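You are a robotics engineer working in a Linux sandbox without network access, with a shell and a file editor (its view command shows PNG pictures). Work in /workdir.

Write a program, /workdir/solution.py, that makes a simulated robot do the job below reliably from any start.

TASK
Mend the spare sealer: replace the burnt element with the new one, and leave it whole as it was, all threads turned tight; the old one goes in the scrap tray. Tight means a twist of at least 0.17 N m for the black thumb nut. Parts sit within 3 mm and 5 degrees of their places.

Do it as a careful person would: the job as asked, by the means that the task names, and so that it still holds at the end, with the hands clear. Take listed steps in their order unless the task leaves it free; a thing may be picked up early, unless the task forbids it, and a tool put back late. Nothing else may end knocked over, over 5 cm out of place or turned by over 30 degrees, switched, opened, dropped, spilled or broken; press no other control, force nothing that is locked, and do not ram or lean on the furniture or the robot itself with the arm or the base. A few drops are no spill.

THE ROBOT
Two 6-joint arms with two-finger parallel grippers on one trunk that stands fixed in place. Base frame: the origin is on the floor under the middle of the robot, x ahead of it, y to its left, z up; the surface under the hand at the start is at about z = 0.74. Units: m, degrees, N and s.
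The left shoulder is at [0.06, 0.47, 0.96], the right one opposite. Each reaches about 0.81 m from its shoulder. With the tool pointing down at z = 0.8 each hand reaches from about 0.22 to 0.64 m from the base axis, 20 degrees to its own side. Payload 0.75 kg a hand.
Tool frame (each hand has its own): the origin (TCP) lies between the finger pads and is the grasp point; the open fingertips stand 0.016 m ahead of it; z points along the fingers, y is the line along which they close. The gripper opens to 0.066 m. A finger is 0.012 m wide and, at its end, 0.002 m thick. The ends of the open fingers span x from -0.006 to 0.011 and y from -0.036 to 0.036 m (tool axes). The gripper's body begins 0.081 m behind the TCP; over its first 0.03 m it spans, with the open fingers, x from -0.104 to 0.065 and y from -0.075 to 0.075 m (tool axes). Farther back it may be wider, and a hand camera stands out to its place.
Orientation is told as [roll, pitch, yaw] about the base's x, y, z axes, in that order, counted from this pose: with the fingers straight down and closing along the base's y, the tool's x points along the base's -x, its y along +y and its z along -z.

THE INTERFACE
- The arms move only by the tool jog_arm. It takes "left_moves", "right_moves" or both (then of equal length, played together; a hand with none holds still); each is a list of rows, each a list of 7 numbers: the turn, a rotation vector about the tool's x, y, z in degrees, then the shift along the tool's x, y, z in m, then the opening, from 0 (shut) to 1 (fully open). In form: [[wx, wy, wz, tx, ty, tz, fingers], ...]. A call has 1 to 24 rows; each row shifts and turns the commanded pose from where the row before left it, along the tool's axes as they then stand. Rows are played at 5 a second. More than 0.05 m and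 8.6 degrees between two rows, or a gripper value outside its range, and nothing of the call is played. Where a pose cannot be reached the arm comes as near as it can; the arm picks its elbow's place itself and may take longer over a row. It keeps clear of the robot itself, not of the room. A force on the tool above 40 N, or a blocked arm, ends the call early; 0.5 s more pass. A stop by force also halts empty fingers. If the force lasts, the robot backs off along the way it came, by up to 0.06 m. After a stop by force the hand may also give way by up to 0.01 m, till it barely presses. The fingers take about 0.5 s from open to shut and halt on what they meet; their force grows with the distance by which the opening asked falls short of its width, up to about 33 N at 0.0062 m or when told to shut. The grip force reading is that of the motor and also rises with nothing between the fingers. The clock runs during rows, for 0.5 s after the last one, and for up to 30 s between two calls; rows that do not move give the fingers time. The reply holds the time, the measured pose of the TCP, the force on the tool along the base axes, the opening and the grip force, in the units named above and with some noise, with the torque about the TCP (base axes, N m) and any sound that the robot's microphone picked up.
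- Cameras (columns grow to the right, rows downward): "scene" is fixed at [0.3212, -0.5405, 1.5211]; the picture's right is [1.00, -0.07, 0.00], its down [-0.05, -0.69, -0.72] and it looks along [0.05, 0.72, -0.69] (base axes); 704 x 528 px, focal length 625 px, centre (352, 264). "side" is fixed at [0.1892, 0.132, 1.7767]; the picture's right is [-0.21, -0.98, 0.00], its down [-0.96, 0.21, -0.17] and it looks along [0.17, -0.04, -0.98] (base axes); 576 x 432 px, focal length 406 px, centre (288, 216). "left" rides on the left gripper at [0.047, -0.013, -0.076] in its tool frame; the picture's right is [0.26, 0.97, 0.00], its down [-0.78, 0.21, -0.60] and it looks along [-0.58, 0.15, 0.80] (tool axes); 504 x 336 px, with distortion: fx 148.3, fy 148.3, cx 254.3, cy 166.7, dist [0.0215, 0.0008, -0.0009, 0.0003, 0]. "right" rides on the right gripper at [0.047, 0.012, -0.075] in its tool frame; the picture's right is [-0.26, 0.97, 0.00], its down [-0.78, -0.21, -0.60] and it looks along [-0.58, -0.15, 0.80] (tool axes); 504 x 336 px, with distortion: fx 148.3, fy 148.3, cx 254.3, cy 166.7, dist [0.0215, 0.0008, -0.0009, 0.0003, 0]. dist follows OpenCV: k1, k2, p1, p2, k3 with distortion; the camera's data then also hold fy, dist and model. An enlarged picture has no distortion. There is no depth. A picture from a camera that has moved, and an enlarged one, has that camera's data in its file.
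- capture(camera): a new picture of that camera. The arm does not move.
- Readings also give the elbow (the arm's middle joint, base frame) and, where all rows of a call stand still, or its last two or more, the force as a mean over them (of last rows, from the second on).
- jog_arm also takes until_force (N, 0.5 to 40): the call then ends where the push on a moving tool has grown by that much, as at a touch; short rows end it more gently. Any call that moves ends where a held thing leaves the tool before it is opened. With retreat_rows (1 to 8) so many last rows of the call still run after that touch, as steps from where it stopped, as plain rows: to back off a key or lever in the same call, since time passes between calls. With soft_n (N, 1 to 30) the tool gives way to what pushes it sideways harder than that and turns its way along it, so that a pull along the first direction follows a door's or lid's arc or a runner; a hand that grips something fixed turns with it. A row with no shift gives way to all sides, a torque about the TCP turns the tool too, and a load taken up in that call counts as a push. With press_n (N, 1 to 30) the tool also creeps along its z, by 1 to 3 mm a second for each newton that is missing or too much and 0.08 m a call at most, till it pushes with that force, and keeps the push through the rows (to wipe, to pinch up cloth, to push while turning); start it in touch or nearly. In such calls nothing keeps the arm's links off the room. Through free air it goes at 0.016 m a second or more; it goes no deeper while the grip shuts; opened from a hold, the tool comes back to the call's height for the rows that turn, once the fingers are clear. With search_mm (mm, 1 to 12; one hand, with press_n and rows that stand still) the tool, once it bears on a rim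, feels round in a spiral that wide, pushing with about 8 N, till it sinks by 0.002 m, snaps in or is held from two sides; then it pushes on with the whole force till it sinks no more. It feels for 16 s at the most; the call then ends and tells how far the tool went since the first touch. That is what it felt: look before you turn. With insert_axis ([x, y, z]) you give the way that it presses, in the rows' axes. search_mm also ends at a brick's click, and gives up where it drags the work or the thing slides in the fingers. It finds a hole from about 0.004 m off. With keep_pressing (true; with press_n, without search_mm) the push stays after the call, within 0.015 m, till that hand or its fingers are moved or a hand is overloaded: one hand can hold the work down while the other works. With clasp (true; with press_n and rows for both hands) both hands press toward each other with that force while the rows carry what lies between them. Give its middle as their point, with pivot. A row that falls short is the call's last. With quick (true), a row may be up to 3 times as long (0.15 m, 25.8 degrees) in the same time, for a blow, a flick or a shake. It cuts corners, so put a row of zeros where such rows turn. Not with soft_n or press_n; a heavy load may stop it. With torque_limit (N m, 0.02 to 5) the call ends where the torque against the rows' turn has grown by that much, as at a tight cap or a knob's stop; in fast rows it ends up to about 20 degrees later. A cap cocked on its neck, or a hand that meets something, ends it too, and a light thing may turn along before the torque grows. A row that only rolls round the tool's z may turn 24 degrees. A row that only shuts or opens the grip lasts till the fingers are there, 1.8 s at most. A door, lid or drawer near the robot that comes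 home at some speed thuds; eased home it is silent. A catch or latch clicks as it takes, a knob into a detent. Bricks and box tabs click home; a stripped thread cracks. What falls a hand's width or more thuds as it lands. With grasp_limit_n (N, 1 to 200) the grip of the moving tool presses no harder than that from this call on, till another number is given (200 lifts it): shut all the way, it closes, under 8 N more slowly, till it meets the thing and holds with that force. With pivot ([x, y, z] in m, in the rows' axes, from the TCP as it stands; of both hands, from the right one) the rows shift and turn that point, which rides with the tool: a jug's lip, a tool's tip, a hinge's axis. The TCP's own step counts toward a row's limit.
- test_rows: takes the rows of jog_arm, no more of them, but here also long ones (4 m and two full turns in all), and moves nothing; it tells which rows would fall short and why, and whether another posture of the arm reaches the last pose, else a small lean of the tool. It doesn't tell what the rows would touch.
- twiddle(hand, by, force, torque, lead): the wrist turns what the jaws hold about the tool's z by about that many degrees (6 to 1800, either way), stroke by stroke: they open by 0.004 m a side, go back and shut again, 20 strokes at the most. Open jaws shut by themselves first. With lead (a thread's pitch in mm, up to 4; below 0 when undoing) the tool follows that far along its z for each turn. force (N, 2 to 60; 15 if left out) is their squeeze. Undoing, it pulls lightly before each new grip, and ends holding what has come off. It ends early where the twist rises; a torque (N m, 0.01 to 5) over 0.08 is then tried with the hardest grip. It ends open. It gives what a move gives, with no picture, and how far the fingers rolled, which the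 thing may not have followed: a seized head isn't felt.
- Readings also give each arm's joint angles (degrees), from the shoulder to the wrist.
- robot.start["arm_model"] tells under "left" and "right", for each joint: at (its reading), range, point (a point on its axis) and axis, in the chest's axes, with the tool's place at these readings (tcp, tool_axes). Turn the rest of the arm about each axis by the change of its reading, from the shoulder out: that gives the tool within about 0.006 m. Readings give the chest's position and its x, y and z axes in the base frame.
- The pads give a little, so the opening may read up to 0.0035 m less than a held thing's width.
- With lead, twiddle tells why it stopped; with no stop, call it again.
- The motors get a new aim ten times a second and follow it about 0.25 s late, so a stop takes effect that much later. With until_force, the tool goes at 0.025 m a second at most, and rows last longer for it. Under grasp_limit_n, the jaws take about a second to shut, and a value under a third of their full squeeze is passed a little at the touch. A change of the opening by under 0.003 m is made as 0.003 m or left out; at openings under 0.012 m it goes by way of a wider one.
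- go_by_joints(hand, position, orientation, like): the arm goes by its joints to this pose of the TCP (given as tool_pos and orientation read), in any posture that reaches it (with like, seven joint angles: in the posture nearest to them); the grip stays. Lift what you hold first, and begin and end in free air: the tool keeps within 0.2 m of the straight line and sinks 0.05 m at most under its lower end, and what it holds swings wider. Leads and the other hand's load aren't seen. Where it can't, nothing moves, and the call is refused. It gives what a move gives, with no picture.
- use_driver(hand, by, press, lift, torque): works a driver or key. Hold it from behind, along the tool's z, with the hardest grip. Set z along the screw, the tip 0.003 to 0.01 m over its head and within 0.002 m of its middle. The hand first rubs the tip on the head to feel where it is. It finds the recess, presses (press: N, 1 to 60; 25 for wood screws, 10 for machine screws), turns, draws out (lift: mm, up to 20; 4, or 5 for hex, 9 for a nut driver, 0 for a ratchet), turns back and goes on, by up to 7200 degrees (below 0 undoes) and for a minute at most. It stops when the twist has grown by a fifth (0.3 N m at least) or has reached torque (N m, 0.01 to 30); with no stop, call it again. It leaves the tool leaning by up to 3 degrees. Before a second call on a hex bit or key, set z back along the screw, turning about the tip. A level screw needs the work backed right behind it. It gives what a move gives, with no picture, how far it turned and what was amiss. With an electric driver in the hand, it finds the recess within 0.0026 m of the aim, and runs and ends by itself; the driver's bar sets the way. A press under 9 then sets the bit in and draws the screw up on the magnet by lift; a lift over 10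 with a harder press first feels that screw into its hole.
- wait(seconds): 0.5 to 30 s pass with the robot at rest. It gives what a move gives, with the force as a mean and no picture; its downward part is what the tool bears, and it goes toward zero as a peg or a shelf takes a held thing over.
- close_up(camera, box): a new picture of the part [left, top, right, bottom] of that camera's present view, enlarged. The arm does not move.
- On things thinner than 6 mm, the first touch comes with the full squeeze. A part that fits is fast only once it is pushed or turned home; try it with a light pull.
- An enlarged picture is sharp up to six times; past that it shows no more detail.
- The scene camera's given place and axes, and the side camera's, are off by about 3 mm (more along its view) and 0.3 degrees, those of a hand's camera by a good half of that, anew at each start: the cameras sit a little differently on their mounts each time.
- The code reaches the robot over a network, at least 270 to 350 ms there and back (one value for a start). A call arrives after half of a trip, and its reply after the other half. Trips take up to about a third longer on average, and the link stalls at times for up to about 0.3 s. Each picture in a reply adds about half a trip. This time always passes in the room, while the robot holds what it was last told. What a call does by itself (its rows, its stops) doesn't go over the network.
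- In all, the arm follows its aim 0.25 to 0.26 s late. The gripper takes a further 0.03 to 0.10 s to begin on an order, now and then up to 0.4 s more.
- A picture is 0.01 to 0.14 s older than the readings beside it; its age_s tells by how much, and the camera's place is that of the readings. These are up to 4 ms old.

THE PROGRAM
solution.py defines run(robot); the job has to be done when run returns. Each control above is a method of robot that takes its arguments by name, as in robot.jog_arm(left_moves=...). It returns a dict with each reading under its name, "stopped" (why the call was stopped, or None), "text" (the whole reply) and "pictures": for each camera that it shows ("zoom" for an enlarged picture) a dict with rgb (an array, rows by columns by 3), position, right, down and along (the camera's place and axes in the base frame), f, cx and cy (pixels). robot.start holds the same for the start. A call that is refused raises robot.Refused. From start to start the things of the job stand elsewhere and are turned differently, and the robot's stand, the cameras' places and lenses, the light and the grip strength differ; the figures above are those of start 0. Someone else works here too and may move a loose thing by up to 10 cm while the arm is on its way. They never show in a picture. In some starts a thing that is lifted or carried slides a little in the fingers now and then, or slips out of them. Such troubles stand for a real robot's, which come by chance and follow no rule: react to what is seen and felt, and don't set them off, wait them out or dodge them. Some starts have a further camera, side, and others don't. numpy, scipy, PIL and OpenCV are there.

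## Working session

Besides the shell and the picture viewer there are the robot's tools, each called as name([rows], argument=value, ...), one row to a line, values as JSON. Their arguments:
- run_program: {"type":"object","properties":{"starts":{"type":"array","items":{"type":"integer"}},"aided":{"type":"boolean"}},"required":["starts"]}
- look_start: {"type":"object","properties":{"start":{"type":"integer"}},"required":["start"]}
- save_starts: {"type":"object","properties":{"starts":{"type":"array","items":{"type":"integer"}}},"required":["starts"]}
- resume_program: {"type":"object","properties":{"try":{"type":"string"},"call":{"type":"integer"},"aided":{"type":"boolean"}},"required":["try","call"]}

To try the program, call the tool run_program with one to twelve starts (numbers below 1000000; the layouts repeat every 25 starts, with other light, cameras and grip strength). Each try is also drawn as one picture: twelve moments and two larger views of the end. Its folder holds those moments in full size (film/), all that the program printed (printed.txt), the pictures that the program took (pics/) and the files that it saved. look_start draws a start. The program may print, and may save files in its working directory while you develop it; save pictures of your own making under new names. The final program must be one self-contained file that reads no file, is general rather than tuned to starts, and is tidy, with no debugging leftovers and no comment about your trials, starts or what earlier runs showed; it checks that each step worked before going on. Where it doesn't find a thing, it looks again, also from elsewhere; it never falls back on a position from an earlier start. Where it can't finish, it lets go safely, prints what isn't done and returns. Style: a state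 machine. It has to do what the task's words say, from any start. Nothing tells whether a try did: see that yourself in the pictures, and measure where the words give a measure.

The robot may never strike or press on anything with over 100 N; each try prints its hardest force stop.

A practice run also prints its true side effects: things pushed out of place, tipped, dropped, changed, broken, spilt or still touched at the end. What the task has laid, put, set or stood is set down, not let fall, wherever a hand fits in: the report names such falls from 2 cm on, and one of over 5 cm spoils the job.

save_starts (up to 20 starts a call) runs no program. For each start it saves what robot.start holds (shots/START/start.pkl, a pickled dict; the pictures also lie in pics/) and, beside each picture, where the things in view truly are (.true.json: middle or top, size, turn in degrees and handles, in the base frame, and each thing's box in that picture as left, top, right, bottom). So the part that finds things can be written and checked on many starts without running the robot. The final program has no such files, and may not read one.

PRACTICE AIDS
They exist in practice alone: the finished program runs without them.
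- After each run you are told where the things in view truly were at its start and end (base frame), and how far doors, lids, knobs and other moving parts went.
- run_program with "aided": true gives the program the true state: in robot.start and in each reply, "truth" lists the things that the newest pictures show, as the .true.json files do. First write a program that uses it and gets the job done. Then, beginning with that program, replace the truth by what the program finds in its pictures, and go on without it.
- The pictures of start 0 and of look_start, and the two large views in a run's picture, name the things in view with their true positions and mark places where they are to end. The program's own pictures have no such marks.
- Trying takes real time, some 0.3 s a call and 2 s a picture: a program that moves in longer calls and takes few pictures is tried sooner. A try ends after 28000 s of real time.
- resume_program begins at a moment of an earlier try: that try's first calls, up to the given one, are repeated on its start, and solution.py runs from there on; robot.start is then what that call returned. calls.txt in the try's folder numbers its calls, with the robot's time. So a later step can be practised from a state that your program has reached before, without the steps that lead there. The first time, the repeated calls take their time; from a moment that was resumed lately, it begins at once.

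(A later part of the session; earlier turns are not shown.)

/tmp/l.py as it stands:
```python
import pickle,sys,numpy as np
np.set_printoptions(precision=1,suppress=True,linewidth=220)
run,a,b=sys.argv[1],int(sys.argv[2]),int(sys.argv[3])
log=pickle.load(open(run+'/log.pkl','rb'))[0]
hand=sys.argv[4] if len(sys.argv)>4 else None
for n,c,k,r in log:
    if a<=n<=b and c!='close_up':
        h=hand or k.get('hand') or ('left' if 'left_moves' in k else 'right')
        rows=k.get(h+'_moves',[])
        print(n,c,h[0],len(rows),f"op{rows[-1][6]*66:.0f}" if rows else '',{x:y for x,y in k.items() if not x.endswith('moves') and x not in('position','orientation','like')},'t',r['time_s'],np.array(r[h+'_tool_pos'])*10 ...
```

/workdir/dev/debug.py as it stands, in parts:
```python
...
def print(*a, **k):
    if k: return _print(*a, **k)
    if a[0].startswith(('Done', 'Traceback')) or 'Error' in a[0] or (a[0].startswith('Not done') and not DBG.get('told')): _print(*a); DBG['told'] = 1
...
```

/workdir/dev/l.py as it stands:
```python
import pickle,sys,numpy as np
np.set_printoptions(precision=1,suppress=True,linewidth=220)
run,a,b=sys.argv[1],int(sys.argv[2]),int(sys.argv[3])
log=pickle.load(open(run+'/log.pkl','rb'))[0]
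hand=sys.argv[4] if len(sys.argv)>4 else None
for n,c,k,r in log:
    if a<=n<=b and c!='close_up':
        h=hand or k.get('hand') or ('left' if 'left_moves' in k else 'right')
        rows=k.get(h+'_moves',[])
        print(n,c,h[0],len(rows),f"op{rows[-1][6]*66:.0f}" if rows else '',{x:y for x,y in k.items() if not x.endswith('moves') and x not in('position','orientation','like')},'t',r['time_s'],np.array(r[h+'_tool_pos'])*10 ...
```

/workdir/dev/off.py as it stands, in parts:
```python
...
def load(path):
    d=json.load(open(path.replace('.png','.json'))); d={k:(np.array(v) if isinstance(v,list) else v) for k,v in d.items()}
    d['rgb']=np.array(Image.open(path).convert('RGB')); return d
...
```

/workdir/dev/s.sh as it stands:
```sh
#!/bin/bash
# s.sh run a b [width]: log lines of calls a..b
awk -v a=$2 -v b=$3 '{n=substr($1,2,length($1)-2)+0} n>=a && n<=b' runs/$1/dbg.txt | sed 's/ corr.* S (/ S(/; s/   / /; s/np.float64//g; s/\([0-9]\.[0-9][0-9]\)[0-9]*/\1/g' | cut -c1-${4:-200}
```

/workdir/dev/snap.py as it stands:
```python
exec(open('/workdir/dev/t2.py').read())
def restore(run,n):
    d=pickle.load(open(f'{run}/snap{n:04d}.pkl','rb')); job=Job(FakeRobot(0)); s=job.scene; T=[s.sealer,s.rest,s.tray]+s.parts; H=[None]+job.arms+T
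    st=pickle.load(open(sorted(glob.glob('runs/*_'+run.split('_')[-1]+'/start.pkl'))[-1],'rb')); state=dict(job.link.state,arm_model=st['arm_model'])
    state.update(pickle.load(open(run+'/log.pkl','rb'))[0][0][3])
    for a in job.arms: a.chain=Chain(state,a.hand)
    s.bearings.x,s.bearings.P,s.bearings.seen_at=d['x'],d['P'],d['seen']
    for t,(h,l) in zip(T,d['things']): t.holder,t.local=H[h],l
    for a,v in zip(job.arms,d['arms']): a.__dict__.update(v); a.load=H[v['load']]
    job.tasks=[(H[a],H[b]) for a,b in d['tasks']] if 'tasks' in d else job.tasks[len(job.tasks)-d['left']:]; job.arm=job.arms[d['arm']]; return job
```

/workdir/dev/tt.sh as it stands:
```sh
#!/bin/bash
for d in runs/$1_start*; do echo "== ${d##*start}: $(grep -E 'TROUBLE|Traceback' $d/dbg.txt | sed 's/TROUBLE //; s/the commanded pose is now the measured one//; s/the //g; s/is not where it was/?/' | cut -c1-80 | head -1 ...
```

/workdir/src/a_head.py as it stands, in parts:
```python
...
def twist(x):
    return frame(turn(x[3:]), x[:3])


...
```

```bash
cd /workdir && ls runs/029_start83/fit049* runs/029_start86/fit059*; python - <<'E'
import cv2,numpy as np
fs=['runs/029_start83/fit0494_rear.jpg','runs/029_start83/fit0496_rear.jpg','runs/029_start86/fit0596_rear.jpg','runs/029_start86/fit0598_rear.jpg']
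import os
ims=[cv2.imread(f) for f in fs if os.path.exists(f)]
w=max(i.shape[1] for i in ims)
cv2.imwrite('/tmp/a.png',np.vstack([np.pad(i,((0,0),(0,w-i.shape[1]),(0,0))) for i in ims]))
E
cat dev/mock.py; grep -n "^NUT\|^REST\|^RAILS" src/c_shapes.py
```

```text
runs/029_start83/fit0493_sealer.jpg
runs/029_start83/fit0493_strip.jpg
runs/029_start83/fit0495_rear.jpg
runs/029_start83/fit0495_sealer.jpg
runs/029_start83/fit0496_rear.jpg
runs/029_start83/fit0496_sealer.jpg
runs/029_start86/fit0590_rear.jpg
runs/029_start86/fit0590_sealer.jpg
runs/029_start86/fit0595_sealer.jpg
runs/029_start86/fit0595_strip.jpg
runs/029_start86/fit0597_rear.jpg
runs/029_start86/fit0597_sealer.jpg
runs/029_start86/fit0598_rear.jpg
runs/029_start86/fit0598_sealer.jpg
"""Offline smoke test: ideal arms, oracle vision. mock.py seed... ; seeds <12 are the saved layouts; env EV=move|slip"""
exec(open('/workdir/dev/t2.py').read())
import traceback, io, contextlib
say=lambda *a:0
BASE=pickle.load(open('shots/0/start.pkl','rb'))
def layout(n,rng):
    if n<12: return sealer_true(n),tp(n,'strip rest',0),tp(n,'scrap tray',0)
    S=flat(rng.uniform(.42,.49),rng.choice([-1,1])*rng.uniform(.03,.15),rng.uniform(-106,-70)*DEG)
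    return S,flat(*apply(S,(rng.uniform(-.06,.065),-rng.uniform(.122,.152),0))[:2],heading(S)+rng.uniform(-12,12)*DEG),flat(*apply(S,(rng.uniform(-.025,.025),rng.uniform(.102,.12),0))[:2],heading(S)+rng.uniform(-7,7)*DEG)
class Mock:
    class Refused(Exception): pass
    def __init__(s,n,ev):
        s.rng=rng=np.random.default_rng(n); s.start=dict(BASE); s.t=0; s.n=0; s.ev=ev; s.notes=[]
        S,R,T=layout(n,rng); s.true={'sealer':S,'strip rest':R,'scrap tray':T,'new element':R@shift(0,-.044,.016),'cover':S@shift(z=.0575),'burnt element':S@shift(z=.06),'front nut':S@shift(.1,0,.0665),'rear nut':S@shift(-.1,0,.0665)}
        s.turns={'front nut':0.,'rear nut':0.}; s.ch={h:Chain(BASE,h) for h in HANDS}; s.q={h:np.array(BASE[h+'_joint angles'])[s.ch[h].used]*DEG for h in HANDS}
        s.err={h:rng.normal(size=6)*np.array([1,.5,.7,2.7,1.5,1.6])*DEG for h in HANDS}
        for h,y in zip(HANDS,(.17,-.17)): s.q[h]=s.ch[h].posture(pointing_down(np.array([.33,.6*S[1,3]+y,1.03+.25*y]),np.pi),np.zeros(6))[0]
        s.cmd={h:s.ch[h].pose(s.q[h]) for h in HANDS}; s.w={h:66. for h in HANDS}; s.held={h:None for h in HANDS}; s.tq={h:0 for h in HANDS}; s.force=200; s.when=rng.integers(0,8); s.after=rng.integers(1,30); s.carried=0; s.start.update(s.reply())
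    def goto(s,h,T):
        c=s.ch[h]; q,ok=c.solve(T,s.q[h]); ok=ok and (q>c.range[:,0]-.05).all() and (q<c.range[:,1]+.05).all(); s.cmd[h]=T
        if ok: sag,play=c.trail(q-c.trail(q)[0]); s.q[h]=np.clip(s.q[h],q-sag-play,q-sag+play)
        return ok
    def reply(s,stopped=None,text=''):
        s.n+=1; r=dict(stopped=stopped,text=text,time_s=s.t)
        if s.n>4000: raise RuntimeError('endless')
        for h in HANDS:
            T=s.ch[h].pose(s.q[h]); a=np.zeros(7); a[s.ch[h].used]=s.q[h]/DEG
            r.update({h+'_tool_pos':T[:3,3],h+'_orientation':Rotation.from_matrix(T[:3,:3]*(-1,1,-1)).as_euler('xyz',degrees=True),h+'_joint angles':a,h+'_grip_width':s.w[h]*MM,h+'_grasp_force':min(33,s.force),h+'_wrist_torque':np.array([0,0,s.tq[h]]),h+'_contact_force':np.zeros(3)})
        return r
    def go_by_joints(s,hand,position,orientation,like): s.goto(hand,read_pose(position,orientation)); return s.reply()
    def wait(s,seconds): return s.reply()
    def drop(s,h):
        name=s.held[h][0]; s.held[h]=None; T=s.true[name]; P=apply(inv(s.true['sealer']),T[:3,3])/MM; nut='nut' in name
        if name in s.turns: return
        if abs(P[1])<2 and abs(abs(P[0])-100*nut)<2:
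            s.true[name]=s.true['sealer']@shift(np.sign(P[0])*.1*nut,0,.0713 if nut else .0575 if name=='cover' else .06)
            if nut: s.turns[name]=6.
            return
        z=0
        for k,box,zz in(('sealer',BODY,48),('strip rest',REST,5 if nut else 16),('scrap tray',TRAY,4)):
            Q=apply(inv(s.true[k]),T[:3,3])[:2]/MM
            if (Q>box[0][:2]).all() and (Q<box[1][:2]).all(): z=zz
        if z==48 and abs(P[1])<18: T=shift(*s.true['sealer'][:3,1]*(np.sign(P[1])*18-P[1])*MM)@T
        s.true[name]=flat(*T[:2,3],heading(T),TABLE+z*MM)
    def jog_arm(s,left_moves=None,right_moves=None,**k):
        h='left' if left_moves else 'right'; rows=left_moves or right_moves; s.force=k.get('grasp_limit_n',s.force); s.t+=.5; assert len(rows)<=24
        for r in rows: assert np.linalg.norm(r[3:6])<=.05 and np.linalg.norm(r[:3])<=8.6,r
        for r in rows:
            A=s.ch[h].pose(s.q[h]+s.err[h]); s.t+=.2
            if not s.goto(h,s.cmd[h]@twist(np.r_[r[3:6],np.array(r[:3])*DEG])): return s.reply(text='out of reach')
            T=s.ch[h].pose(s.q[h]+s.err[h]); op=r[6]*66
            P=apply(inv(s.true['scrap tray']),apply(T,TIPS))/MM
            if not s.held[h] and op<1 and P[2]<25 and abs(P[0])<130 and -36<P[1]<-26:
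                S=s.true['sealer']; L=inv(S)@s.true['scrap tray']; L[1,3]+=(P[1]+26)*MM; m=max(L[1,3]/MM-73.5,0)/135; s.true['scrap tray']=S@flat(*L[:2,3],np.clip(heading(L),-m,m),0)
            if s.held[h] and op>s.w[h]+1: s.drop(h)
            if s.held[h]:
                name,L=s.held[h]
                if name in s.turns:
                    s.turns[name]+=untwist(T@inv(A))[5]/2/np.pi
                    if s.turns[name]<-.005 and 'torque_limit' in k: s.turns[name]=0; return s.reply('stopped: the torque grew')
                    s.tq[h]=.15+(s.turns[name]<=0)*.02*min(33,s.force); s.turns[name]=max(0,s.turns[name]); s.true[name][2,3]=TABLE+(66.5+.8*min(6,s.turns[name]))*MM
                    up=(T@L)[2,3]-s.true[name][2,3]
                    if s.turns[name]>6 and up>.001: del s.turns[name]
                    else: s.q[h]=s.ch[h].solve(shift(z=-up)@T,s.q[h])[0]-s.err[h]
                else:
                    s.true[name]=T@L; s.carried+=(8-len(s.job.tasks)==s.when)
                    if s.ev=='slip' and s.carried==s.after: s.ev=None; s.drop(h); s.w[h]=0; s.notes.append(f'slip {name} {apply(inv(s.true["sealer"]),s.true[name][:3,3])/MM}'); return s.reply('the held thing left the tool')
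                continue
            s.w[h]=op
            for p in s.job.scene.parts:
                L=inv(T)@s.true[p.name]; P=apply(inv(L),(.004,0,.013))/MM
                if op<2*p.box[1,1] and abs(P[0])<p.box[1,0] and abs(P[1])<8 and -9<P[2]<p.box[1,2]: s.held[h]=p.name,L; s.w[h]=2*p.box[1,1]-.7; break
        return s.reply()
    def disturb(s):
        if s.ev=='move' and 8-len(s.job.tasks)==s.when and not s.job.missing and not s.job.uncalibrated:
            s.ev=None; part,goal=s.job.tasks[0]; name=os.environ.get('WHAT') or (goal.name if s.job.scene.mounted(part) else s.rng.choice([part.name,'strip rest'])); th={t.name:t for t in [s.job.scene.sealer,s.job.scene.rest,s.job.scene.tray]+s.job.scene.parts}
            group=[name]+[p.name for p in s.job.scene.parts if p.holder is th[name]]
            for _ in range(300):
                a=s.rng.uniform(0,7); D=shift(*s.rng.uniform(.03,.1)*np.array([np.cos(a),np.sin(a)]),TABLE-s.true[name][2,3])
                W=np.vstack([apply(D@s.true[g],th[g].wire) for g in group])
                if W[:,0].min()>.2 and W[:,0].max()<.66 and all(box_distance(apply(inv(s.true[o]),W)*(1,1,0),[t.box*(1,1,0)])>.008 for o,t in th.items() if o not in group):
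                    for g in group: s.true[g]=D@s.true[g]
                    s.notes.append(f'moved {name} to {s.true[name][:2,3]/MM}'); return
class V:
    def __init__(s,pose): s.pose=pose; s.clear=np.zeros(1)
    def hide(s,*a): pass
    def shows(s,p): P=apply(inv(s.pose),p); return P[2]>.02 and abs(P[0])<1.7*P[2] and abs(P[1])<1.13*P[2]
def oracle(thing,views,near):
    T=M.true[thing.name]
    if views and not any(views[0].shows(p) for p in apply(T,thing.corners)): return None
    return flat(*T[:2,3],heading(near),T[2,3]) if thing.is_nut else T if T[:3,0]@near[:3,0]>0 else T@spin(np.pi*EZ)
def mfit(self,thing,views,guesses,prior,least=0):
    T=oracle(thing,views,guesses[0]) if guesses else None; thing.seen=T is not None and min(gap(T,g) for g in guesses)<.008; return T if thing.seen else None
def msight(self,arm,views,model,guess=None):
    model(np.array([0,-.1,.2])); T=M.true['sealer']
    if gap(T,self.sealer.pose if guess is None else guess)>.01: return False
    arm.error=np.r_[M.err[arm.hand],np.zeros(6)]; self.begin(T); return True
def mcand(self,thing,views,near,span,turns):
    T=oracle(thing,views,near); return [T] if T is not None and np.abs(T-near)[:2,3].max()<span else []
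def mstand(s,t,v,g):
    T=mfit(s,t,v,g,0)
    if T is not None: t.put(T)
Scene.fit_stand=mstand
Scene.fit,Bearings.sight,Scene.candidates,Scene.fixed_views=mfit,msight,mcand,lambda s:[]
Arm.look=lambda s,points=():M.disturb() or [V(s.pose@s.mount)]; Arm.fit_mount=lambda s:True
if __name__=='__main__':
  for n in [k for a in sys.argv[1:] for k in (range(*map(int,a.split(':'))) if ':' in a else [int(a)])]:
    M=Mock(n,os.environ.get('EV')); t=time.time(); out=io.StringIO(); lay=' '.join(f'{M.true[k][:2,3]/MM}{heading(M.true[k])/DEG:.0f}' for k in('sealer','strip rest','scrap tray'))
    with contextlib.redirect_stdout(out):
        try: M.job=Job(M); M.job.run()
        except Exception: print(traceback.format_exc()[-900:])
    L=out.getvalue().split('\n'); ok=any(l.startswith('Done') for l in L); L=[l for l in dict.fromkeys(L) if l and not l.startswith(('Done','Not done'))]
    if not ok or not os.environ.get('Q'): print(n,'OK' if ok else 'FAIL '+lay,f'{M.t:.0f}s cpu {time.time()-t:.0f}',*M.notes,'|',' | '.join(L),flush=True)
11:NUT = ((-12, -12, 0), (12, 12, 14))
14:REST = ((-70, -60, 0), (70, 60, 16))
15:RAILS = (((-65.3, -60, 0), (-55, 60, 16)), ((55, -60, 0), (65.3, 60, 16)))
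17:NUT_SEAT, COVER_SEAT, ELEMENT_SEAT = 66.5, 57.5, 60
```

View /tmp/a.png

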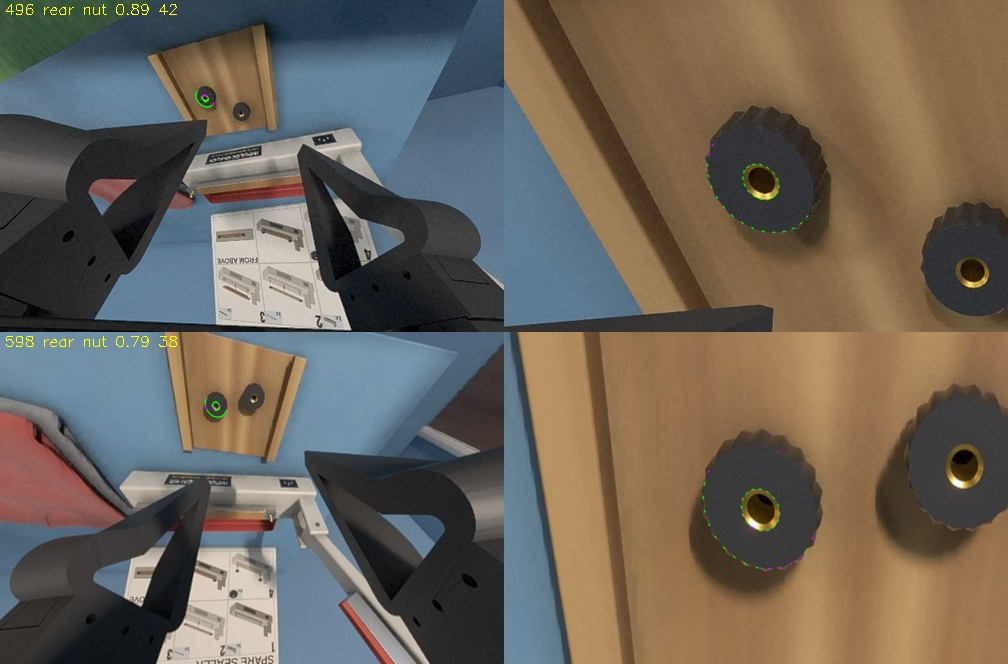

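```bash
cd /workdir && for r in 022 023 024 025 026 027 028; do echo "#### $r"; dev/tt.sh $r 2>/dev/null | cut -c1-260 | grep -v ': $'; done; echo; dev/s.sh 029_start82 715 775 200 | grep -v "sight"; dev/s.sh 029_start84 484 500 200
```

```text
#### 022
== 25: [336] left hand was stopped in row 8 (left hand): held thing left tool; |[387] left hand was stopped in row 4 (left hand): held thing left tool; |[435] burnt element is not to be found|[486] burnt element is not to be found|[537] burnt element is not to
== 26: [167] sealer ?|[180] sealer ?|[193] sealer ?|[206] sealer ?|[219] sealer ?|[232] sealer ?|[245] sealer ?|[360] sealer ?|[377] sealer ?|[402] sealer ?|
== 30: [663] front nut ?|
== 31: [173] sealer ?|[186] sealer ?|[199] sealer ?|[212] sealer ?|[225] sealer ?|[238] sealer ?|[251] sealer ?|[264] sealer ?|[277] sealer ?|[290] sealer ?|
== 33: [40] left hand's camera shows no sealer|[74] left hand's camera shows no sealer|[108] left hand's camera shows no sealer|[142] left hand's camera shows no sealer|[176] left hand's camera shows no sealer|[210] left hand's camera shows no sealer|[244] lef
== 34: [343] left hand was stopped in row 3 (left hand): held thing left tool; |
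== 35: [376] left hand was stopped in row 8 (left hand): force on tool passed its limit|[378] left hand was stopped in row 3 (left hand): force on tool passed its limit|[380] left hand was stopped in row 3 (left hand): force on tool passed its limit|[382] left
== 36: [742] front nut ?|
#### 023
== 25: [355] strip rest ?|[365] strip rest ?|[375] strip rest ?|[385] strip rest ?|[391] strip rest ?|[400] strip rest ?|[410] strip rest ?|
== 31: [402] right hand was stopped in row 5 (right hand): held thing left tool; |[474] no hand can bring burnt element to scrap tray|[475] no hand can bring burnt element to scrap tray|[476] no hand can bring burnt element to scrap tray|[477] no hand can brin
== 54: [830] front nut did not go onto its studs|
== 55: [443] new element did not go onto its studs|
== 59: [649] left hand cannot bring front nut to sealer|[649] left hand cannot bring front nut to sealer|[649] left hand cannot bring front nut to sealer|[681] left hand cannot reach there|[682] left hand cannot bring front nut to sealer|[682] left hand cannot
#### 024
== 31: [414] right hand was stopped in row 4 (right hand): held thing left tool; |
#### 025
== 26: [425] practice drop|[457] practice drop|
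#### 026
== 12: [511] cover did not go onto its studs|
== 13: [405] scrap tray ?|[414] scrap tray ?|[423] scrap tray ?|[457] burnt element ?|
== 14: [738] front nut did not go onto its studs|
== 15: [397] right hand was stopped in row 5 (right hand): held thing left tool; |[472] sealer ?|
== 16: [439] right hand was stopped in row 7 (right hand): held thing left tool; |
== 18: [350] rear nut ?|[415] rear nut is not to be found|[477] rear nut is not to be found|[537] rear nut is not to be found|[596] rear nut is not to be found|[654] rear nut is not to be found|[716] rear nut is not to be found|[779] rear nut is not to be foun
== 19: [520] left hand was stopped in row 6 (left hand): held thing left tool; |
== 21: [697] front nut ?|
== 23: [426] scrap tray ?|[504] right hand was stopped in row 12 (right hand): held thing left tool; |
#### 027
== 37: [721] front nut ?|
== 38: [491] new element did not go onto its studs|[537] new element did not go onto its studs|[538] left hand cannot bring new element to sealer|[691] rear nut did not go onto its studs|
== 39: [696] front nut ?|
== 44: [542] left hand was stopped in row 22 (left hand): held thing left tool; |
== 46: [344] left hand was stopped in row 6 (left hand): held thing left tool; |
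== 48: [489] new element did not go onto its studs|
#### 028
== 77: [433] scrap tray ?|[549] rear nut ?|[800] front nut did not go onto its studs|
== 80: [752] front nut did not go onto its studs|

[717] see front nut held True 0.96 40 n0/1 moved (0.4 0.0 -0.7 -0.0 -0.1 0.0) sd (0.5 0.2 0.9) onS (-33.2 -122.1 90.7)
[717] truth new (468.0 48.0 802.0) -89.0 0; cover (467.0 49.0 802.0) -89.0 0; nut (466.0 149.0 814.0) -78.0 0; nut (345.0 79.0 839.0) -44.0 0; bur (558.0 60.0 746.0) -90.0 0
[717] STATE fit [('front nut', 'sealer')] t=1322
[720] see front nut held True 0.93 38 n0/1 moved (-0.1 -0.2 0.2 -0.0 -0.1 0.0) sd (0.5 0.2 0.9) onS (121.9 -2.8 126.8)
[724] see front nut held True 0.96 40 n0/1 moved (-0.1 0.5 0.1 -0.0 -0.1 0.0) sd (0.5 0.2 0.9) onS (100.4 -1.5 86.0)
[728] see front nut held True 0.96 40 n0/1 moved (0.0 -0.3 0.1 0.0 -0.1 0.0) sd (0.5 0.2 0.9) onS (99.7 0.3 83.5)
[728] hover ((0.51), (17.04))
[731] see front nut held True 0.96 40 n0/1 moved (0.3 -0.1 0.6 -0.0 -0.0 0.0) sd (0.5 0.2 0.9) onS (98.6 1.9 78.5)
[731] fit 2.22 11.99
[734] see front nut held True 0.94 39 n0/1 moved (0.1 -0.2 0.1 -0.0 -0.1 0.0) sd (0.5 0.2 0.9) onS (97.3 3.4 78.6)
[734] fit 3.86 12.05
[737] see front nut held True 0.96 40 n0/1 moved (0.1 0.2 0.1 -0.0 -0.1 0.0) sd (0.5 0.2 0.9) onS (97.8 2.4 78.5)
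[737] fit 3.30 12.10
[737] TROUBLE the front nut did not go onto its studs
[737] truth new (468.0 48.0 802.0) -89.0 0; cover (467.0 49.0 802.0) -89.0 0; nut (466.0 149.0 814.0) -78.0 0; nut (473.0 -49.0 825.0) -9.0 1; bur (558.0 60.0 746.0) -90.0 0
[737] STATE back_off [('front nut', 'sealer')] t=1344
[738] truth new (468.0 48.0 802.0) -89.0 0; cover (467.0 49.0 802.0) -89.0 0; nut (466.0 149.0 814.0) -78.0 0; nut (473.0 -49.0 825.0) -9.0 1; bur (558.0 60.0 746.0) -90.0 0
[738] STATE fit [('front nut', 'sealer')] t=1347
[741] see front nut held True 0.88 36 n0/1 moved (-0.0 0.4 -0.6 -0.0 -0.1 -0.0) sd (0.5 0.2 0.9) onS (110.0 -30.8 122.2)
[745] see front nut held True 0.96 40 n0/1 moved (-0.1 -0.2 0.1 0.0 -0.1 0.0) sd (0.5 0.2 0.9) onS (100.9 0.6 83.0)
[752] see front nut held True 0.96 40 n0/1 moved (-0.1 -0.3 -0.3 0.0 -0.1 0.0) sd (0.5 0.2 0.9) onS (96.9 1.7 95.7)
[752] hover ((3.00), (29.00))
[756] see front nut held True 0.96 40 n0/1 moved (0.0 0.1 0.5 -0.0 -0.1 0.0) sd (0.5 0.2 0.9) onS (100.0 0.3 83.0)
[756] hover ((0.37), (16.46))
[759] see front nut held True 0.89 37 n0/1 moved (0.2 0.4 -0.0 -0.0 -0.1 0.0) sd (0.5 0.2 0.9) onS (100.7 -1.3 71.7)
[759] fit 0.68 5.12
[763] see front nut  True 0.90 43 n0/1 moved (0.1 -0.3 0.3 -0.0 -0.0 0.0) sd (0.3 0.2 0.8) onS (100.0 -0.6 71.6)
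[763] fitted ((0.56), (5.10))
[763] truth new (468.0 48.0 802.0) -89.0 0; cover (467.0 49.0 802.0) -89.0 0; nut (465.0 148.0 814.0) -78.0 0; nut (469.0 -52.0 818.0) -9.0 0; bur (558.0 60.0 746.0) -90.0 0
[763] STATE tighten [('front nut', 'sealer')] t=1371
[765] see front nut  False 1.00 2 n0/9 moved (0.5 -0.1 -0.4 -0.0 0.0 -0.0) sd (3.8 1.5 2.7) onS (99.6 -0.8 71.2)
[765] TROUBLE the front nut is not where it was
[765] truth new (468.0 48.0 802.0) -89.0 0; cover (467.0 49.0 802.0) -89.0 0; nut (465.0 148.0 814.0) -78.0 0; nut (469.0 -52.0 818.0) -9.0 0; bur (558.0 60.0 746.0) -90.0 0
[765] STATE back_off [('front nut', 'sealer')] t=1376
[766] truth new (468.0 48.0 802.0) -89.0 0; cover (467.0 49.0 802.0) -89.0 0; nut (465.0 148.0 814.0) -78.0 0; nut (469.0 -52.0 818.0) -9.0 0; bur (558.0 60.0 746.0) -90.0 0
[766] STATE search [('front nut', 'sealer')] t=1377
[768] see front nut  True 0.85 20 n0/9 moved (-0.2 3.9 -5.7 -0.0 -0.1 -0.0) sd (1.0 3.7 5.7) onS (99.8 3.9 65.6)
[770] see front nut  True 0.77 37 n2/9 moved (0.4 -3.7 3.6 0.0 0.0 0.0) sd (0.3 1.2 1.8) onS (100.1 0.4 69.2)
[770] truth new (468.0 48.0 802.0) -89.0 0; cover (467.0 49.0 802.0) -89.0 0; nut (465.0 148.0 814.0) -78.0 0; nut (469.0 -52.0 818.0) -9.0 0; bur (558.0 60.0 746.0) -90.0 0
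[770] STATE tighten [('front nut', 'sealer')] t=1381
[773] see front nut  True 0.83 40 n0/9 moved (0.1 -0.5 1.7 -0.0 -0.0 0.0) sd (0.6 0.4 0.9) onS (100.2 -0.2 70.9)
[486] see cover held True 0.94 237 n0/1 moved (-0.2 -0.0 0.7 0.6 -0.1 -0.1) sd (0.0 0.1 0.2) onS (0.2 0.3 77.4)
[486] sight left True 0.98 98 S(485.6 124.9 -78.7)
[486] hover ((0.65), (20.26))
[490] see cover held True 0.98 246 n0/1 moved (0.3 0.3 -0.3 -0.0 -0.2 0.0) sd (0.0 0.1 0.2) onS (-0.5 1.1 64.3)
[490] sight left False 0.34 35 S(485.6 124.9 -78.7)
[490] TROUBLE the sealer is not where it was
[490] truth new (486.0 124.0 803.0) -79.0 0; cover (486.0 123.0 802.0) -79.0 0; nut (330.0 159.0 752.0) -16.0 0; nut (350.0 108.0 752.0) -79.0 0; bur (566.0 136.0 746.0) -74.0 0
[490] STATE back_off [('cover', 'sealer')] t=941
[491] truth new (486.0 124.0 803.0) -79.0 0; cover (486.0 123.0 802.0) -79.0 0; nut (330.0 159.0 752.0) -16.0 0; nut (350.0 108.0 752.0) -79.0 0; bur (566.0 136.0 746.0) -74.0 0
[491] STATE search [('cover', 'sealer')] t=945
[493] sight left True 0.86 300 S(486.3 125.5 -78.5)
[493] truth new (486.0 124.0 802.0) -79.0 0; cover (509.0 134.0 875.0) -12.0 6; nut (330.0 159.0 752.0) -16.0 0; nut (350.0 108.0 752.0) -79.0 0; bur (566.0 136.0 746.0) -74.0 0
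[493] STATE fit [('cover', 'sealer')] t=949
[497] see cover held True 0.88 223 n0/1 moved (-0.0 -0.0 0.1 0.3 -0.0 -0.0) sd (0.0 0.1 0.2) onS (11.4 -31.4 127.2)
[497] sight left True 0.95 188 S(487.6 125.8 -78.6)
[497] track scrap tray True 1.00 23 moved (-0.0 3.5 -0.2) onS (-4.3 78.2)
```

```bash
cd /workdir && grep -l -i "crack" runs/029*/dbg.txt; python - <<'E'
import pickle,glob,re
import numpy as np
for d in sorted(glob.glob('runs/029_*')):
    try: rows=pickle.load(open(d+'/twist.pkl','rb'))
    except Exception: continue
    for name in ('front nut','rear nut'):
        R=[r for r in rows if r[0]==name]
        fr=np.mean([r[5] for r in R if r[1]=='open'][1:]); y0=[r for r in R if r[1]=='shut'][0][6]
        print(d[-2:],name,'lean %.0f'%R[0][3],'fr %.2f'%fr,' '.join('%.2f/%d'%(abs(r[5]-fr),(r[6]-y0+180)%360-180) for r in R if r[1]=='on'))
    # rotation beyond six turns
    L=open(d+'/dbg.txt').read().split('\n'); st=None; last={}
    for l in L:
        if 'STATE' in l: st=l
        if 'truth' in l and st and ('tighten' in st or 'STATE fit' in st) and 'nut' in st:
            print('   ',st[:50],re.findall(r'nut \([^)]*\) \S+',l))
E
```

```text
82 front nut lean 10 fr -0.09 0.14/0 0.14/0 0.11/0 0.10/0 0.13/0 0.19/0 0.19/0 0.14/0 0.34/0 0.35/-1 0.41/-1 0.40/-1 0.43/-1 0.48/-2 0.49/-2 0.51/-3 0.44/-3 0.46/-3 0.40/-4 0.44/-4 0.41/-4 0.40/-5 0.41/-5 0.44/-5 0.41/-6
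82 rear nut lean -20 fr -0.14 0.23/0 0.27/0 0.27/0 0.25/0 0.19/0 0.25/0 0.04/0 0.12/0 0.17/0 0.11/0 0.11/0 0.12/0 0.11/0 0.23/0 0.27/-1 0.28/-1 0.29/-1 0.36/-1 0.42/-1 0.49/-2 0.51/-2 0.50/-2 0.52/-3 0.55/-3 0.54/-3 0.49/-4 0.44/-4 0.47/-4 0.42/-5 0.54/-5
    [512] STATE fit [('rear nut', 'sealer')] t=899 ['nut (466.0 149.0 818.0) -49.0', 'nut (344.0 78.0 752.0) -43.0']
    [529] STATE tighten [('rear nut', 'sealer')] t=916 ['nut (466.0 149.0 814.0) -69.0', 'nut (344.0 78.0 752.0) -43.0']
    [717] STATE fit [('front nut', 'sealer')] t=1322 ['nut (466.0 149.0 814.0) -78.0', 'nut (473.0 -49.0 825.0) -9.0']
    [738] STATE fit [('front nut', 'sealer')] t=1347 ['nut (465.0 148.0 814.0) -78.0', 'nut (469.0 -52.0 818.0) -9.0']
    [763] STATE tighten [('front nut', 'sealer')] t=13 ['nut (465.0 148.0 814.0) -78.0', 'nut (469.0 -52.0 818.0) -9.0']
    [770] STATE tighten [('front nut', 'sealer')] t=13 ['nut (466.0 149.0 814.0) -78.0', 'nut (471.0 -51.0 814.0) -25.0']
84 front nut lean 29 fr -0.03 0.27/0 0.36/-1 0.34/-1 0.44/-2 0.43/-3 0.42/-4 0.47/-5 0.45/-5 0.43/-6
84 rear nut lean -29 fr -0.09 0.26/0 0.44/0 0.35/0 0.45/-1 0.35/-1 0.37/-1 0.28/-1 0.24/-2 0.39/-2 0.25/-2 0.34/-2 0.24/-2 0.19/-3 0.33/-3 0.21/-3 0.31/-3 0.28/-3 0.13/-3 0.26/-3 0.14/-3 0.08/-3 0.13/-3 0.03/-3 0.18/-3 0.08/-3 0.18/-3 0.19/-3 0.30/-4 0.23/-4 0.36/-4
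    [534] STATE fit [('rear nut', 'sealer')] t=1004 ['nut (465.0 221.0 818.0) -12.0', 'nut (350.0 108.0 752.0) -79.0']
    [553] STATE tighten [('rear nut', 'sealer')] t=102 ['nut (465.0 221.0 814.0) -23.0', 'nut (350.0 108.0 752.0) -79.0']
    [709] STATE fit [('front nut', 'sealer')] t=1404 ['nut (465.0 221.0 814.0) -44.0', 'nut (505.0 25.0 818.0) 120.0']
    [735] STATE tighten [('front nut', 'sealer')] t=14 ['nut (465.0 221.0 814.0) -44.0', 'nut (504.0 25.0 814.0) 111.0']
85 front nut lean 36 fr -0.03 0.28/0 0.26/-1 0.34/-1 0.27/-1 0.22/-1 0.37/-1 0.25/-1 0.37/-2 0.27/-2 0.35/-2 0.31/-2 0.21/-2 0.20/-2 0.33/-3 0.21/-3 0.21/-3 0.18/-3 0.21/-3 0.19/-3 0.19/-3 0.19/-3 0.18/-3 0.16/-3 0.15/-3 0.18/-3 0.15/-3 0.10/-3 0.18/-3 0.13/-3 0.21/-3
85 rear nut lean -29 fr -0.10 0.40/0 0.41/-1 0.45/-1 0.43/-1 0.50/-2 0.44/-2 0.39/-2 0.51/-3 0.33/-3 0.44/-3 0.35/-4 0.29/-4 0.43/-4 0.43/-5 0.44/-5 0.35/-5 0.44/-5 0.37/-6
    [502] STATE fit [('rear nut', 'sealer')] t=923 ['nut (444.0 191.0 818.0) -19.0', 'nut (316.0 130.0 752.0) -27.0']
    [523] STATE tighten [('rear nut', 'sealer')] t=945 ['nut (444.0 191.0 814.0) -29.0', 'nut (316.0 130.0 752.0) -27.0']
    [683] STATE fit [('front nut', 'sealer')] t=1319 ['nut (444.0 191.0 814.0) -51.0', 'nut (494.0 -3.0 818.0) -155.0']
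    [704] STATE tighten [('front nut', 'sealer')] t=13 ['nut (444.0 191.0 814.0) -51.0', 'nut (494.0 -3.0 814.0) -179.0']
87 front nut lean 0 fr -0.07 0.29/0 0.36/-1 0.46/-1 0.45/-1 0.45/-2 0.41/-2 0.40/-2 0.41/-3 0.41/-3 0.42/-3 0.39/-3 0.43/-4 0.40/-4 0.30/-4 0.35/-4 0.29/-4 0.25/-5 0.32/-5 0.24/-5 0.29/-5 0.25/-5 0.25/-5 0.18/-5 0.22/-5 0.17/-5 0.21/-5 0.28/-5 0.30/-5 0.38/-5 0.38/-5
87 rear nut lean 29 fr -0.05 0.04/0 0.13/0 0.08/0 0.13/0 0.26/0 0.25/-1 0.32/-1 0.36/-1 0.30/-1 0.51/-1 0.36/-2 0.48/-2 0.42/-3 0.49/-3 0.45/-3 0.40/-4 0.38/-4 0.29/-4 0.33/-4 0.33/-5 0.37/-5 0.28/-5 0.32/-5 0.36/-5 0.31/-6
    [535] STATE fit [('rear nut', 'sealer')] t=921 ['nut (487.0 -25.0 818.0) -162.0', 'nut (349.0 -70.0 752.0) -52.0']
    [556] STATE tighten [('rear nut', 'sealer')] t=948 ['nut (488.0 -25.0 814.0) 177.0', 'nut (349.0 -70.0 752.0) -52.0']
    [756] STATE fit [('front nut', 'sealer')] t=1361 ['nut (488.0 -25.0 814.0) 162.0', 'nut (454.0 -222.0 818.0) -75.0']
    [775] STATE tighten [('front nut', 'sealer')] t=13 ['nut (488.0 -25.0 814.0) 163.0', 'nut (454.0 -222.0 814.0) -101.0']
```

```bash
cd /workdir && ls dev && cat dev/t2.py | head -30 && cat src/d_arm.py && python dev/l.py runs/029_start82 745 753
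```

```text
ba.py
base.py
cal.py
debug.py
drop.py
e1.py
e10.py
e11.py
e12.py
e2.py
e3.py
e4.py
e5.py
e6.py
e7.py
e8.py
e9.py
ed.py
ev.py
kin.py
l.py
lifts.py
mock.py
mounts.py
off.py
ov.py
p.py
pic.py
q.sh
replay.py
s.sh
snap.py
t1.py
t2.py
t3.py
tr.sh
tt.sh
twist.py
vis.py
x2.py
exec(open('/workdir/dev/t1.py').read())
for f in('d_arm','e_scene','f_room','g_job'): exec(open(f'/workdir/src/{f}.py').read())
class FakeRobot:
    def go_by_joints(s,**k): return {}
    def __init__(s,n): s.start=pickle.load(open(f'shots/{n}/start.pkl','rb'))
def tp(s,name,dz):
    for c in('side','scene'):
        for t in json.load(open(f'shots/{s}/pics/000_{c}.true.json'))['things']:
            if t['name']==name and 'centre' in t: return flat(*t['centre'][:2],(t['yaw']%180-180)*DEG,TABLE+dz*MM)
def world(n):
    J=Job(FakeRobot(n)); S=J.scene; S.bearings.begin(sealer_true(n))
    S.rest.put(tp(n,'strip rest',0)); S.tray.put(tp(n,'scrap tray',0)); S.new.put(tp(n,'new element',16),S.rest); return J
np.set_printoptions(precision=1,suppress=True,linewidth=200)

# ---------------------------------------------------------------- the arms

def read_pose(position, angles):
    return frame(Rotation.from_euler("xyz", angles, degrees=True).as_matrix() * (-1, 1, -1), position)


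class Chain:
    """The six joints of one arm; angles in radians."""

    SAG = np.array([0, 1.54, 1.42, 5.0, 3.5, 0]) * DEG
    PLAY = np.array([0.23, 0.12, 0.19, 0.11, 0.11, 0.29]) * DEG
    DRAG = np.array([0, 0.79, 0.68, 0, 0, 0]) * DEG

    def __init__(self, start, hand):
        model = start["arm_model"][hand]
        self.used = [i for i, a in enumerate(model["axis"]) if np.linalg.norm(a) > 0.5]
        chest = frame(np.array(start["chest axes"]).T, start["chest position"])
        self.at = np.array(model["at"])[self.used] * DEG
        self.range = np.array(model["range"])[self.used] * DEG
        self.points = apply(chest, np.array(model["point"])[self.used])
        self.axes = unit(np.array(model["axis"])[self.used] @ chest[:3, :3].T)
        self.tool = chest @ frame(Rotation.from_matrix(np.array(model["tool_axes"]).T).as_matrix(), model["tcp"])
        self.shoulder = self.points[1]

    def links(self, q):
        T, axes, points = np.eye(4), [], []
        for axis, point, angle in zip(self.axes, self.points, q - self.at):
            axes.append(T[:3, :3] @ axis)
            points.append(apply(T, point))
            T = T @ spin(axis * angle, point)
        return T @ self.tool, np.array(axes), np.array(points)

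    def pose(self, q):
        return self.links(q)[0]

    def trail(self, q):
        """By how much each joint sags under gravity, and the play that friction gives it to either side."""
        T, axes, points = self.links(q)
        masses = ((0.5, 1, (points[1] + points[2]) / 2), (0.7, 3, (points[2] + points[4]) / 2), (1.0, 5, apply(T, -0.11 * EZ)))
        load = sum(m * np.cross(axes, at - points)[:, 2] * (np.arange(6) <= last) for m, last, at in masses)
        return self.SAG * load, self.PLAY + self.DRAG * np.abs(load)

    def solve(self, goal, q):
        """Joint angles near q for this pose, and whether they reach it."""
        for _ in range(30):
            T, axes, points = self.links(q)
            miss = np.r_[goal[:3, 3] - T[:3, 3], cv2.Rodrigues(goal[:3, :3] @ T[:3, :3].T)[0].ravel()]
            if np.abs(miss).max() < 2e-5:
                return q, True
            J = np.vstack([np.cross(axes, T[:3, 3] - points).T, axes.T])
            d = np.linalg.solve(J.T @ J + 1e-6 * np.eye(6), J.T @ miss)
            q = q + d * min(1.0, 0.6 / np.abs(d).max())
        return q, False

    def posture(self, goal, offsets):
        """Joint readings for this pose with the elbow up, and the degrees to spare at the tightest joint (below 0: none)."""
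        wrist = apply(goal, -0.2 * EZ) - self.shoulder
        beyond = (np.linalg.norm(wrist) - 0.61) / MM
        if beyond > 0:
            return None, -10 - beyond / 5
        toward = np.arctan2(wrist[1], wrist[0])
        roll = (heading(goal) - toward) % (2 * np.pi) - np.pi
        up = np.sign(self.axes[0, 2])
        q, solved = self.solve(goal, np.array([up * toward, 0.5, 1.2, 0, 1.3, -up * roll]))
        q -= offsets
        spare = min(*(q - self.range[:, 0]), *(self.range[:, 1] - q), (q[2] - 18 * DEG) / 2, q[4] - 7 * DEG) / DEG if solved else -10
        return q if spare > 0 else None, spare


class Arm:
    """One arm. Poses are true ones: the readings corrected by what the hand's camera has shown.

    Friction lets each joint trail its command, so the command is led by that play in the joint's direction.
    """

    def __init__(self, link, hand):
        self.link, self.hand, self.side = link, hand, 1 if hand == "left" else -1
        self.chain = Chain(link.state, hand)
        self.error = np.zeros(12)
        self.told_mount = inv(self.chain.tool) @ View(link.robot.start["pictures"][hand]).pose
        self.mount = self.told_mount
        self.home = pointing_down(np.array([0.22, 0.52 * self.side, 1.0]), np.pi)
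        self.opening, self.load = self.width, None
        self.aim, self.way, self.bias = self.joints, np.zeros(6), np.zeros(6)
        self.command = self.order()

    def anchor(self):
        """Rows are relative, so give the arm one absolute command: to stay where it is."""
        self.aim, self.way = self.joints, np.zeros(6)
        T = self.order()
        position = T[:3, 3].round(4)
        angles = Rotation.from_matrix(T[:3, :3] * (-1, 1, -1)).as_euler("xyz", degrees=True).round(1)
        self.link.call("go_by_joints", hand=self.hand, position=position.tolist(), orientation=angles.tolist(),
                       like=self.reading("joint angles").tolist())
        self.command = read_pose(position, angles)

    def order(self):
        """The command that holds the joints at their aim."""
        sag, play = self.chain.trail(self.aim)
        T = self.chain.pose(self.aim + sag + self.way * play)
        return frame(turn(self.bias[3:]) @ T[:3, :3], T[:3, 3] + self.bias[:3])

    def reading(self, name):
        return np.array(self.link.state[f"{self.hand}_{name}"])

    @property
    def width(self):
        return float(self.reading("grip_width")) / MM

    @property
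    def joints(self):
        T = read_pose(self.reading("tool_pos"), self.reading("orientation"))
        return self.chain.solve(T, self.reading("joint angles")[self.chain.used] * DEG)[0]

    def pose_at(self, q, error=None):
        error = self.error if error is None else error
        return self.chain.pose(q + error[:6]) @ twist(error[6:])

    @property
    def pose(self):
        return self.pose_at(self.joints)

    def posture(self, T):
        """Joint angles for this true pose, or None, and the degrees to spare."""
        return self.chain.posture(T @ inv(twist(self.error[6:])), self.error[:6])

    def joints_for(self, poses):
        path, q = [], self.aim + self.error[:6]
        for T in poses:
            q, solved = self.chain.solve(T @ inv(twist(self.error[6:])), q)
            if not solved:
                raise Trouble(f"the {self.hand} hand cannot reach there")
            path.append(q - self.error[:6])
        return path

    def row(self, q, opening):
        self.way = np.clip(self.way + 8 * (q - self.aim) / self.chain.trail(q)[1], -1, 1)
        self.aim, self.opening = q, opening
        d = untwist(inv(self.command) @ self.order())
        w, t = (d[3:] / DEG).round(2), d[:3].round(4)
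        self.command = self.command @ twist(np.r_[t, w * DEG])
        return [*w.tolist(), *t.tolist(), float(np.clip(opening / OPENING, 0, 1))]

    def play_rows(self, steps, **options):
        """Play (joints, opening in mm) steps; returns why the robot stopped early, if it did."""
        for i in range(0, len(steps), 24):
            rows = [self.row(q, opening) for q, opening in steps[i:i + 24]]
            reply = self.link.call("jog_arm", **{self.hand + "_moves": rows}, **options)
            if reply["stopped"] or "out of reach" in reply["text"]:
                self.anchor()
                return reply["stopped"] or "out of reach"
        return None

    def sweep(self, postures, pace=30):
        """Joint angles that run evenly through these postures, pace mm a row at the most."""
        path = []
        for a, b in zip(postures, postures[1:]):
            poses = [self.chain.pose(a + (b - a) * s) for s in np.linspace(0, 1, 5)]
            d = np.array([untwist(inv(A) @ B) for A, B in zip(poses, poses[1:])])
            n = int(4 * max(np.linalg.norm(d[:, :3], axis=1).max() / (pace * MM), np.linalg.norm(d[:, 3:], axis=1).max() / (6.5 * DEG))) + 1
            path += [a + (b - a) * (i + 1) / n for i in range(n)]
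        return path

    def learn(self):
        """After a move through free air: go on from where the joints are, and put what they missed by down to bias."""
        q = self.joints
        T, axes, points = self.chain.links(q)
        short, play = self.aim - q, self.chain.trail(q)[1]
        way = np.where(np.abs(self.way) == 1, self.way, np.clip(self.way + short / play, -1, 1))
        rest = short - (way - self.way) * play
        self.bias += 0.2 * np.r_[rest @ np.cross(axes, T[:3, 3] - points), rest @ axes]
        self.aim, self.way = q, way

    def follow(self, path, opening=None, hold=1, free=True, **options):
        """Go through these joint angles; False if a torque limit among the options cut that short."""
        opening = self.opening if opening is None else opening
        stopped = self.play_rows([(q, opening) for q in path + path[-1:] * hold], **options)
        if stopped and not ("torque_limit" in options and "torque" in stopped):
            raise Trouble(f"the {self.hand} hand was {stopped}")
        if free and gap(self.pose, self.pose_at(self.aim)) > 22 * MM:
            self.anchor()
            raise Trouble(f"the {self.hand} hand is held back")
        if free:
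            self.learn()
        return not stopped

    def move(self, *goals, pace=10, **how):
        """Straight lines through the goals, pace mm a row."""
        poses = [self.pose_at(self.aim)]
        for T in goals:
            poses += between(poses[-1], T, pace * MM, 6.5 * DEG)
        return self.follow(self.joints_for(poses[1:]), **how)

    def grip(self, opening):
        self.play_rows([(self.aim, opening)] * 2)

    def settle(self, T, points=((0, 0, 0.012),), within=1.0, tries=5):
        """Correct until these points of the tool lie within so many mm of where T puts them (height counts half)."""
        for n in range(tries + 1):
            miss = np.linalg.norm((apply(self.pose, points) - apply(T, points)) * (1, 1, 0.5), axis=1).max() / MM
            if miss < within * (1 + 0.15 * n) or n == tries:
                return miss
            self.move(T, pace=5)

    def look(self, points=()):
        """The hand camera's whole view, then a close-up of each of these points that it shows."""
        whole = np.array([504.0, 336])
        views = [self.view(np.r_[0, 0, whole])]
        for point in points:
            P = apply(inv(views[0].pose), point)
            centre, size = views[0].pixels(P), whole / np.clip(32 * P[2], 1.5, 6)
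            if views[0].sees(centre + np.array([(0, 0), (-6, 0), (6, 0), (0, -6), (0, 6)])).any():
                corner = np.clip(centre - size / 2, 0, whole - size)
                views.append(self.view(np.r_[corner, corner + size]))
        return views

    def view(self, box):
        view = self.link.picture(self.hand, box)
        view.joints = self.chain.solve(view.pose @ inv(self.told_mount), self.joints)[0]
        view.pose = self.pose_at(view.joints) @ self.mount
        for side in (-1, 1):
            view.hide(apply(inv(self.mount), finger_corners(self.width, side)))
        return view

    def fit_mount(self):
        """Find the camera's true place on the hand from the outline of the fingertips."""
        guesses, cov = [inv(T) for T in around(self.told_mount, 2, 2)], spread(2.5, 2.5, 2.5, 0.02, 0.02, 0.02)
        for opening in (20, OPENING):
            self.grip(opening)
            self.link.call("wait", seconds=0.5)
            view = self.link.picture(self.hand, (189, 110, 315, 194))
            fit = max((Fit([view], T, lambda eye: finger_edges(self.width), cov) for T in guesses), key=lambda each: each.share)
            if fit.share < 0.7:
                return False
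            guesses, cov = [fit.T], fit.cov
        self.mount = inv(fit.T)
        return True


class Link:
    """The robot and its latest readings."""

    def __init__(self, robot):
        self.robot, self.state = robot, dict(robot.start)
        self.fixed = {name: pic["rgb"].shape[1::-1] for name, pic in robot.start["pictures"].items() if name not in HANDS}

    def call(self, control, **arguments):
        try:
            reply = getattr(self.robot, control)(**arguments)
        except self.robot.Refused as why:
            raise Trouble(f"{control} was refused: {why}")
        self.state.update(reply)
        return reply

    def picture(self, camera, box):
        return View(self.call("close_up", camera=camera, box=[float(v) for v in box])["pictures"]["zoom"])
746 jog_arm r 2 op0 {} t 1354.8 [474.2 -55.4 841.4] [ -1.3   8.1 -45.2] F [19.7 16.4 -2.4] T [-0.12, 0.04, 0.05] w 22.9 33.1 
747 jog_arm r 2 op0 {} t 1356.0 [473.7 -54.8 841.6] [ -1.2   8.4 -45.2] F [16.7 16.3 -3.2] T [-0.06, 0.13, -0.08] w 22.9 32.9 
748 jog_arm r 2 op0 {} t 1357.2 [476.4 -54.3 848.8] [ -0.7   7.9 -44.9] F [-2.8 -3.8 -3.6] T [0.07, -0.01, -0.05] w 22.9 33.4 
749 jog_arm r 3 op0 {} t 1358.7 [476.1 -54.  846.8] [ -0.6   7.9 -44.8] F [14.1 12.5 -1.4] T [-0.07, 0.12, -0.03] w 22.9 33.1 
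750 jog_arm r 2 op0 {} t 1359.9 [475.6 -52.5 855.6] [ -0.5   8.3 -45.1] F [-16.3 -14.1  -1.2] T [0.1, -0.08, 0.11] w 22.9 32.8 
753 jog_arm r 4 op0 {} t 1362.5 [474.  -55.7 840.4] [ -1.3   8.  -45.1] F [17.9 16.  -2.3] T [0.04, 0.07, -0.11] w 22.9 33.7 
```

```bash
cd /workdir && python - <<'E'
import pickle,numpy as np
np.set_printoptions(precision=2,suppress=True,linewidth=200)
log,fits,joints=pickle.load(open('runs/029_start82/log.pkl','rb'))
for n,c,k,r in log:
    if 741<=n<=757 and c=='jog_arm':
        rows=np.array(k['right_moves']); print(n,rows[:,:3].sum(0),rows[:,3:6].sum(0)*1000,np.array(r['right_tool_pos'])*1000,r['right_joint angles'])
E
cat dev/replay.py | head -40; ls runs/029_start83/pics | tail -5
```

```text
742 [ 0.7  -0.43  0.24] [-24.9  29.7  43.1] [476.1 -55.8 846.7] [42.1, 61.4, 0.0, 29.9, 8.2, 90.2, 87.0]
743 [-0.99 -0.06  0.03] [  6.5   0.6 -10. ] [475.1 -55.8 842.3] [42.3, 61.3, 0.0, 31.0, 7.9, 89.4, 87.1]
746 [ 0.03  0.24 -0.42] [ 0.7 -0.3  2.1] [474.2 -55.4 841.4] [42.3, 61.0, 0.0, 31.7, 8.1, 88.9, 87.1]
747 [-0.03  0.   -0.3 ] [-0.1  0.  -0.3] [473.7 -54.8 841.6] [42.3, 61.0, 0.0, 31.7, 8.4, 88.9, 87.0]
748 [-0.69 -0.32 -0.17] [-0.3  2.6 -5.1] [476.4 -54.3 848.8] [42.3, 61.1, 0.0, 30.0, 7.9, 89.9, 87.0]
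749 [0.77 0.3  0.17] [ 0.3 -3.   6. ] [476.1 -54.  846.8] [42.3, 61.0, 0.0, 30.6, 7.9, 89.4, 86.9]
750 [0.07 0.03 0.91] [-3.  -0.5  0.4] [475.6 -52.5 855.6] [42.3, 61.2, 0.0, 28.6, 8.3, 91.1, 87.4]
753 [ 0.13 -0.3  -0.43] [-2.7 -0.6  1.9] [474.  -55.7 840.4] [42.3, 61.0, 0.0, 32.0, 8.0, 88.7, 86.9]
754 [-0.74  0.19  0.12] [ 1.3  2.7 -5.4] [474.6 -55.1 842.7] [42.3, 61.0, 0.0, 31.4, 8.0, 89.0, 86.9]
757 [ 2.52  0.01 -0.06] [-3.8 -6.  36.9] [473.5 -55.8 831.5] [42.3, 61.5, 0.0, 32.6, 8.1, 87.9, 86.6]
"""replay stand tracking on a run's saved pictures"""
exec(open('/workdir/dev/snap.py').read())
run=sys.argv[1]; log,fits,_=pickle.load(open(run+'/log.pkl','rb')); ns=[l[0] for l in log if l[1]=='close_up']
fs=sorted(glob.glob(run+'/pics/*_zoom.png'),key=lambda f:int(os.path.basename(f).split('_')[0]))
snaps=sorted(int(f[-8:-4]) for f in glob.glob(run+'/snap*.pkl')); cur=None; P=None
for f in fits:
    n=f['n'][0]
    if f['name']!='sealer' or n<snaps[3]: continue
    k=max(s for s in snaps if s<n)
    if k!=cur:
        cur=k; S=restore(run,k).scene
        if P: S.rest.put(P[0]); S.tray.put(P[1])
    v=View(load(fs[ns.index(n)])); v.pose=f['pose']; v.clear=cv2.imdecode(f['clear'][0],0); row=f'{n}'; big=0
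    for t in(S.rest,S.tray):
        T=t.pose; S.fit_stand(t,[v]); d=untwist(inv(T)@t.pose); row+=f' | {int(t.seen)} {t.pose[:2,3]/MM} {heading(t.pose)/DEG:.1f}'; big|=np.abs(d[:2]).max()>.002
    P=S.rest.pose,S.tray.pose
    if big or any(isinstance(p.holder,Arm) for p in S.parts): print(row)
546_zoom.png
547_zoom.json
547_zoom.png
548_zoom.json
548_zoom.png
```

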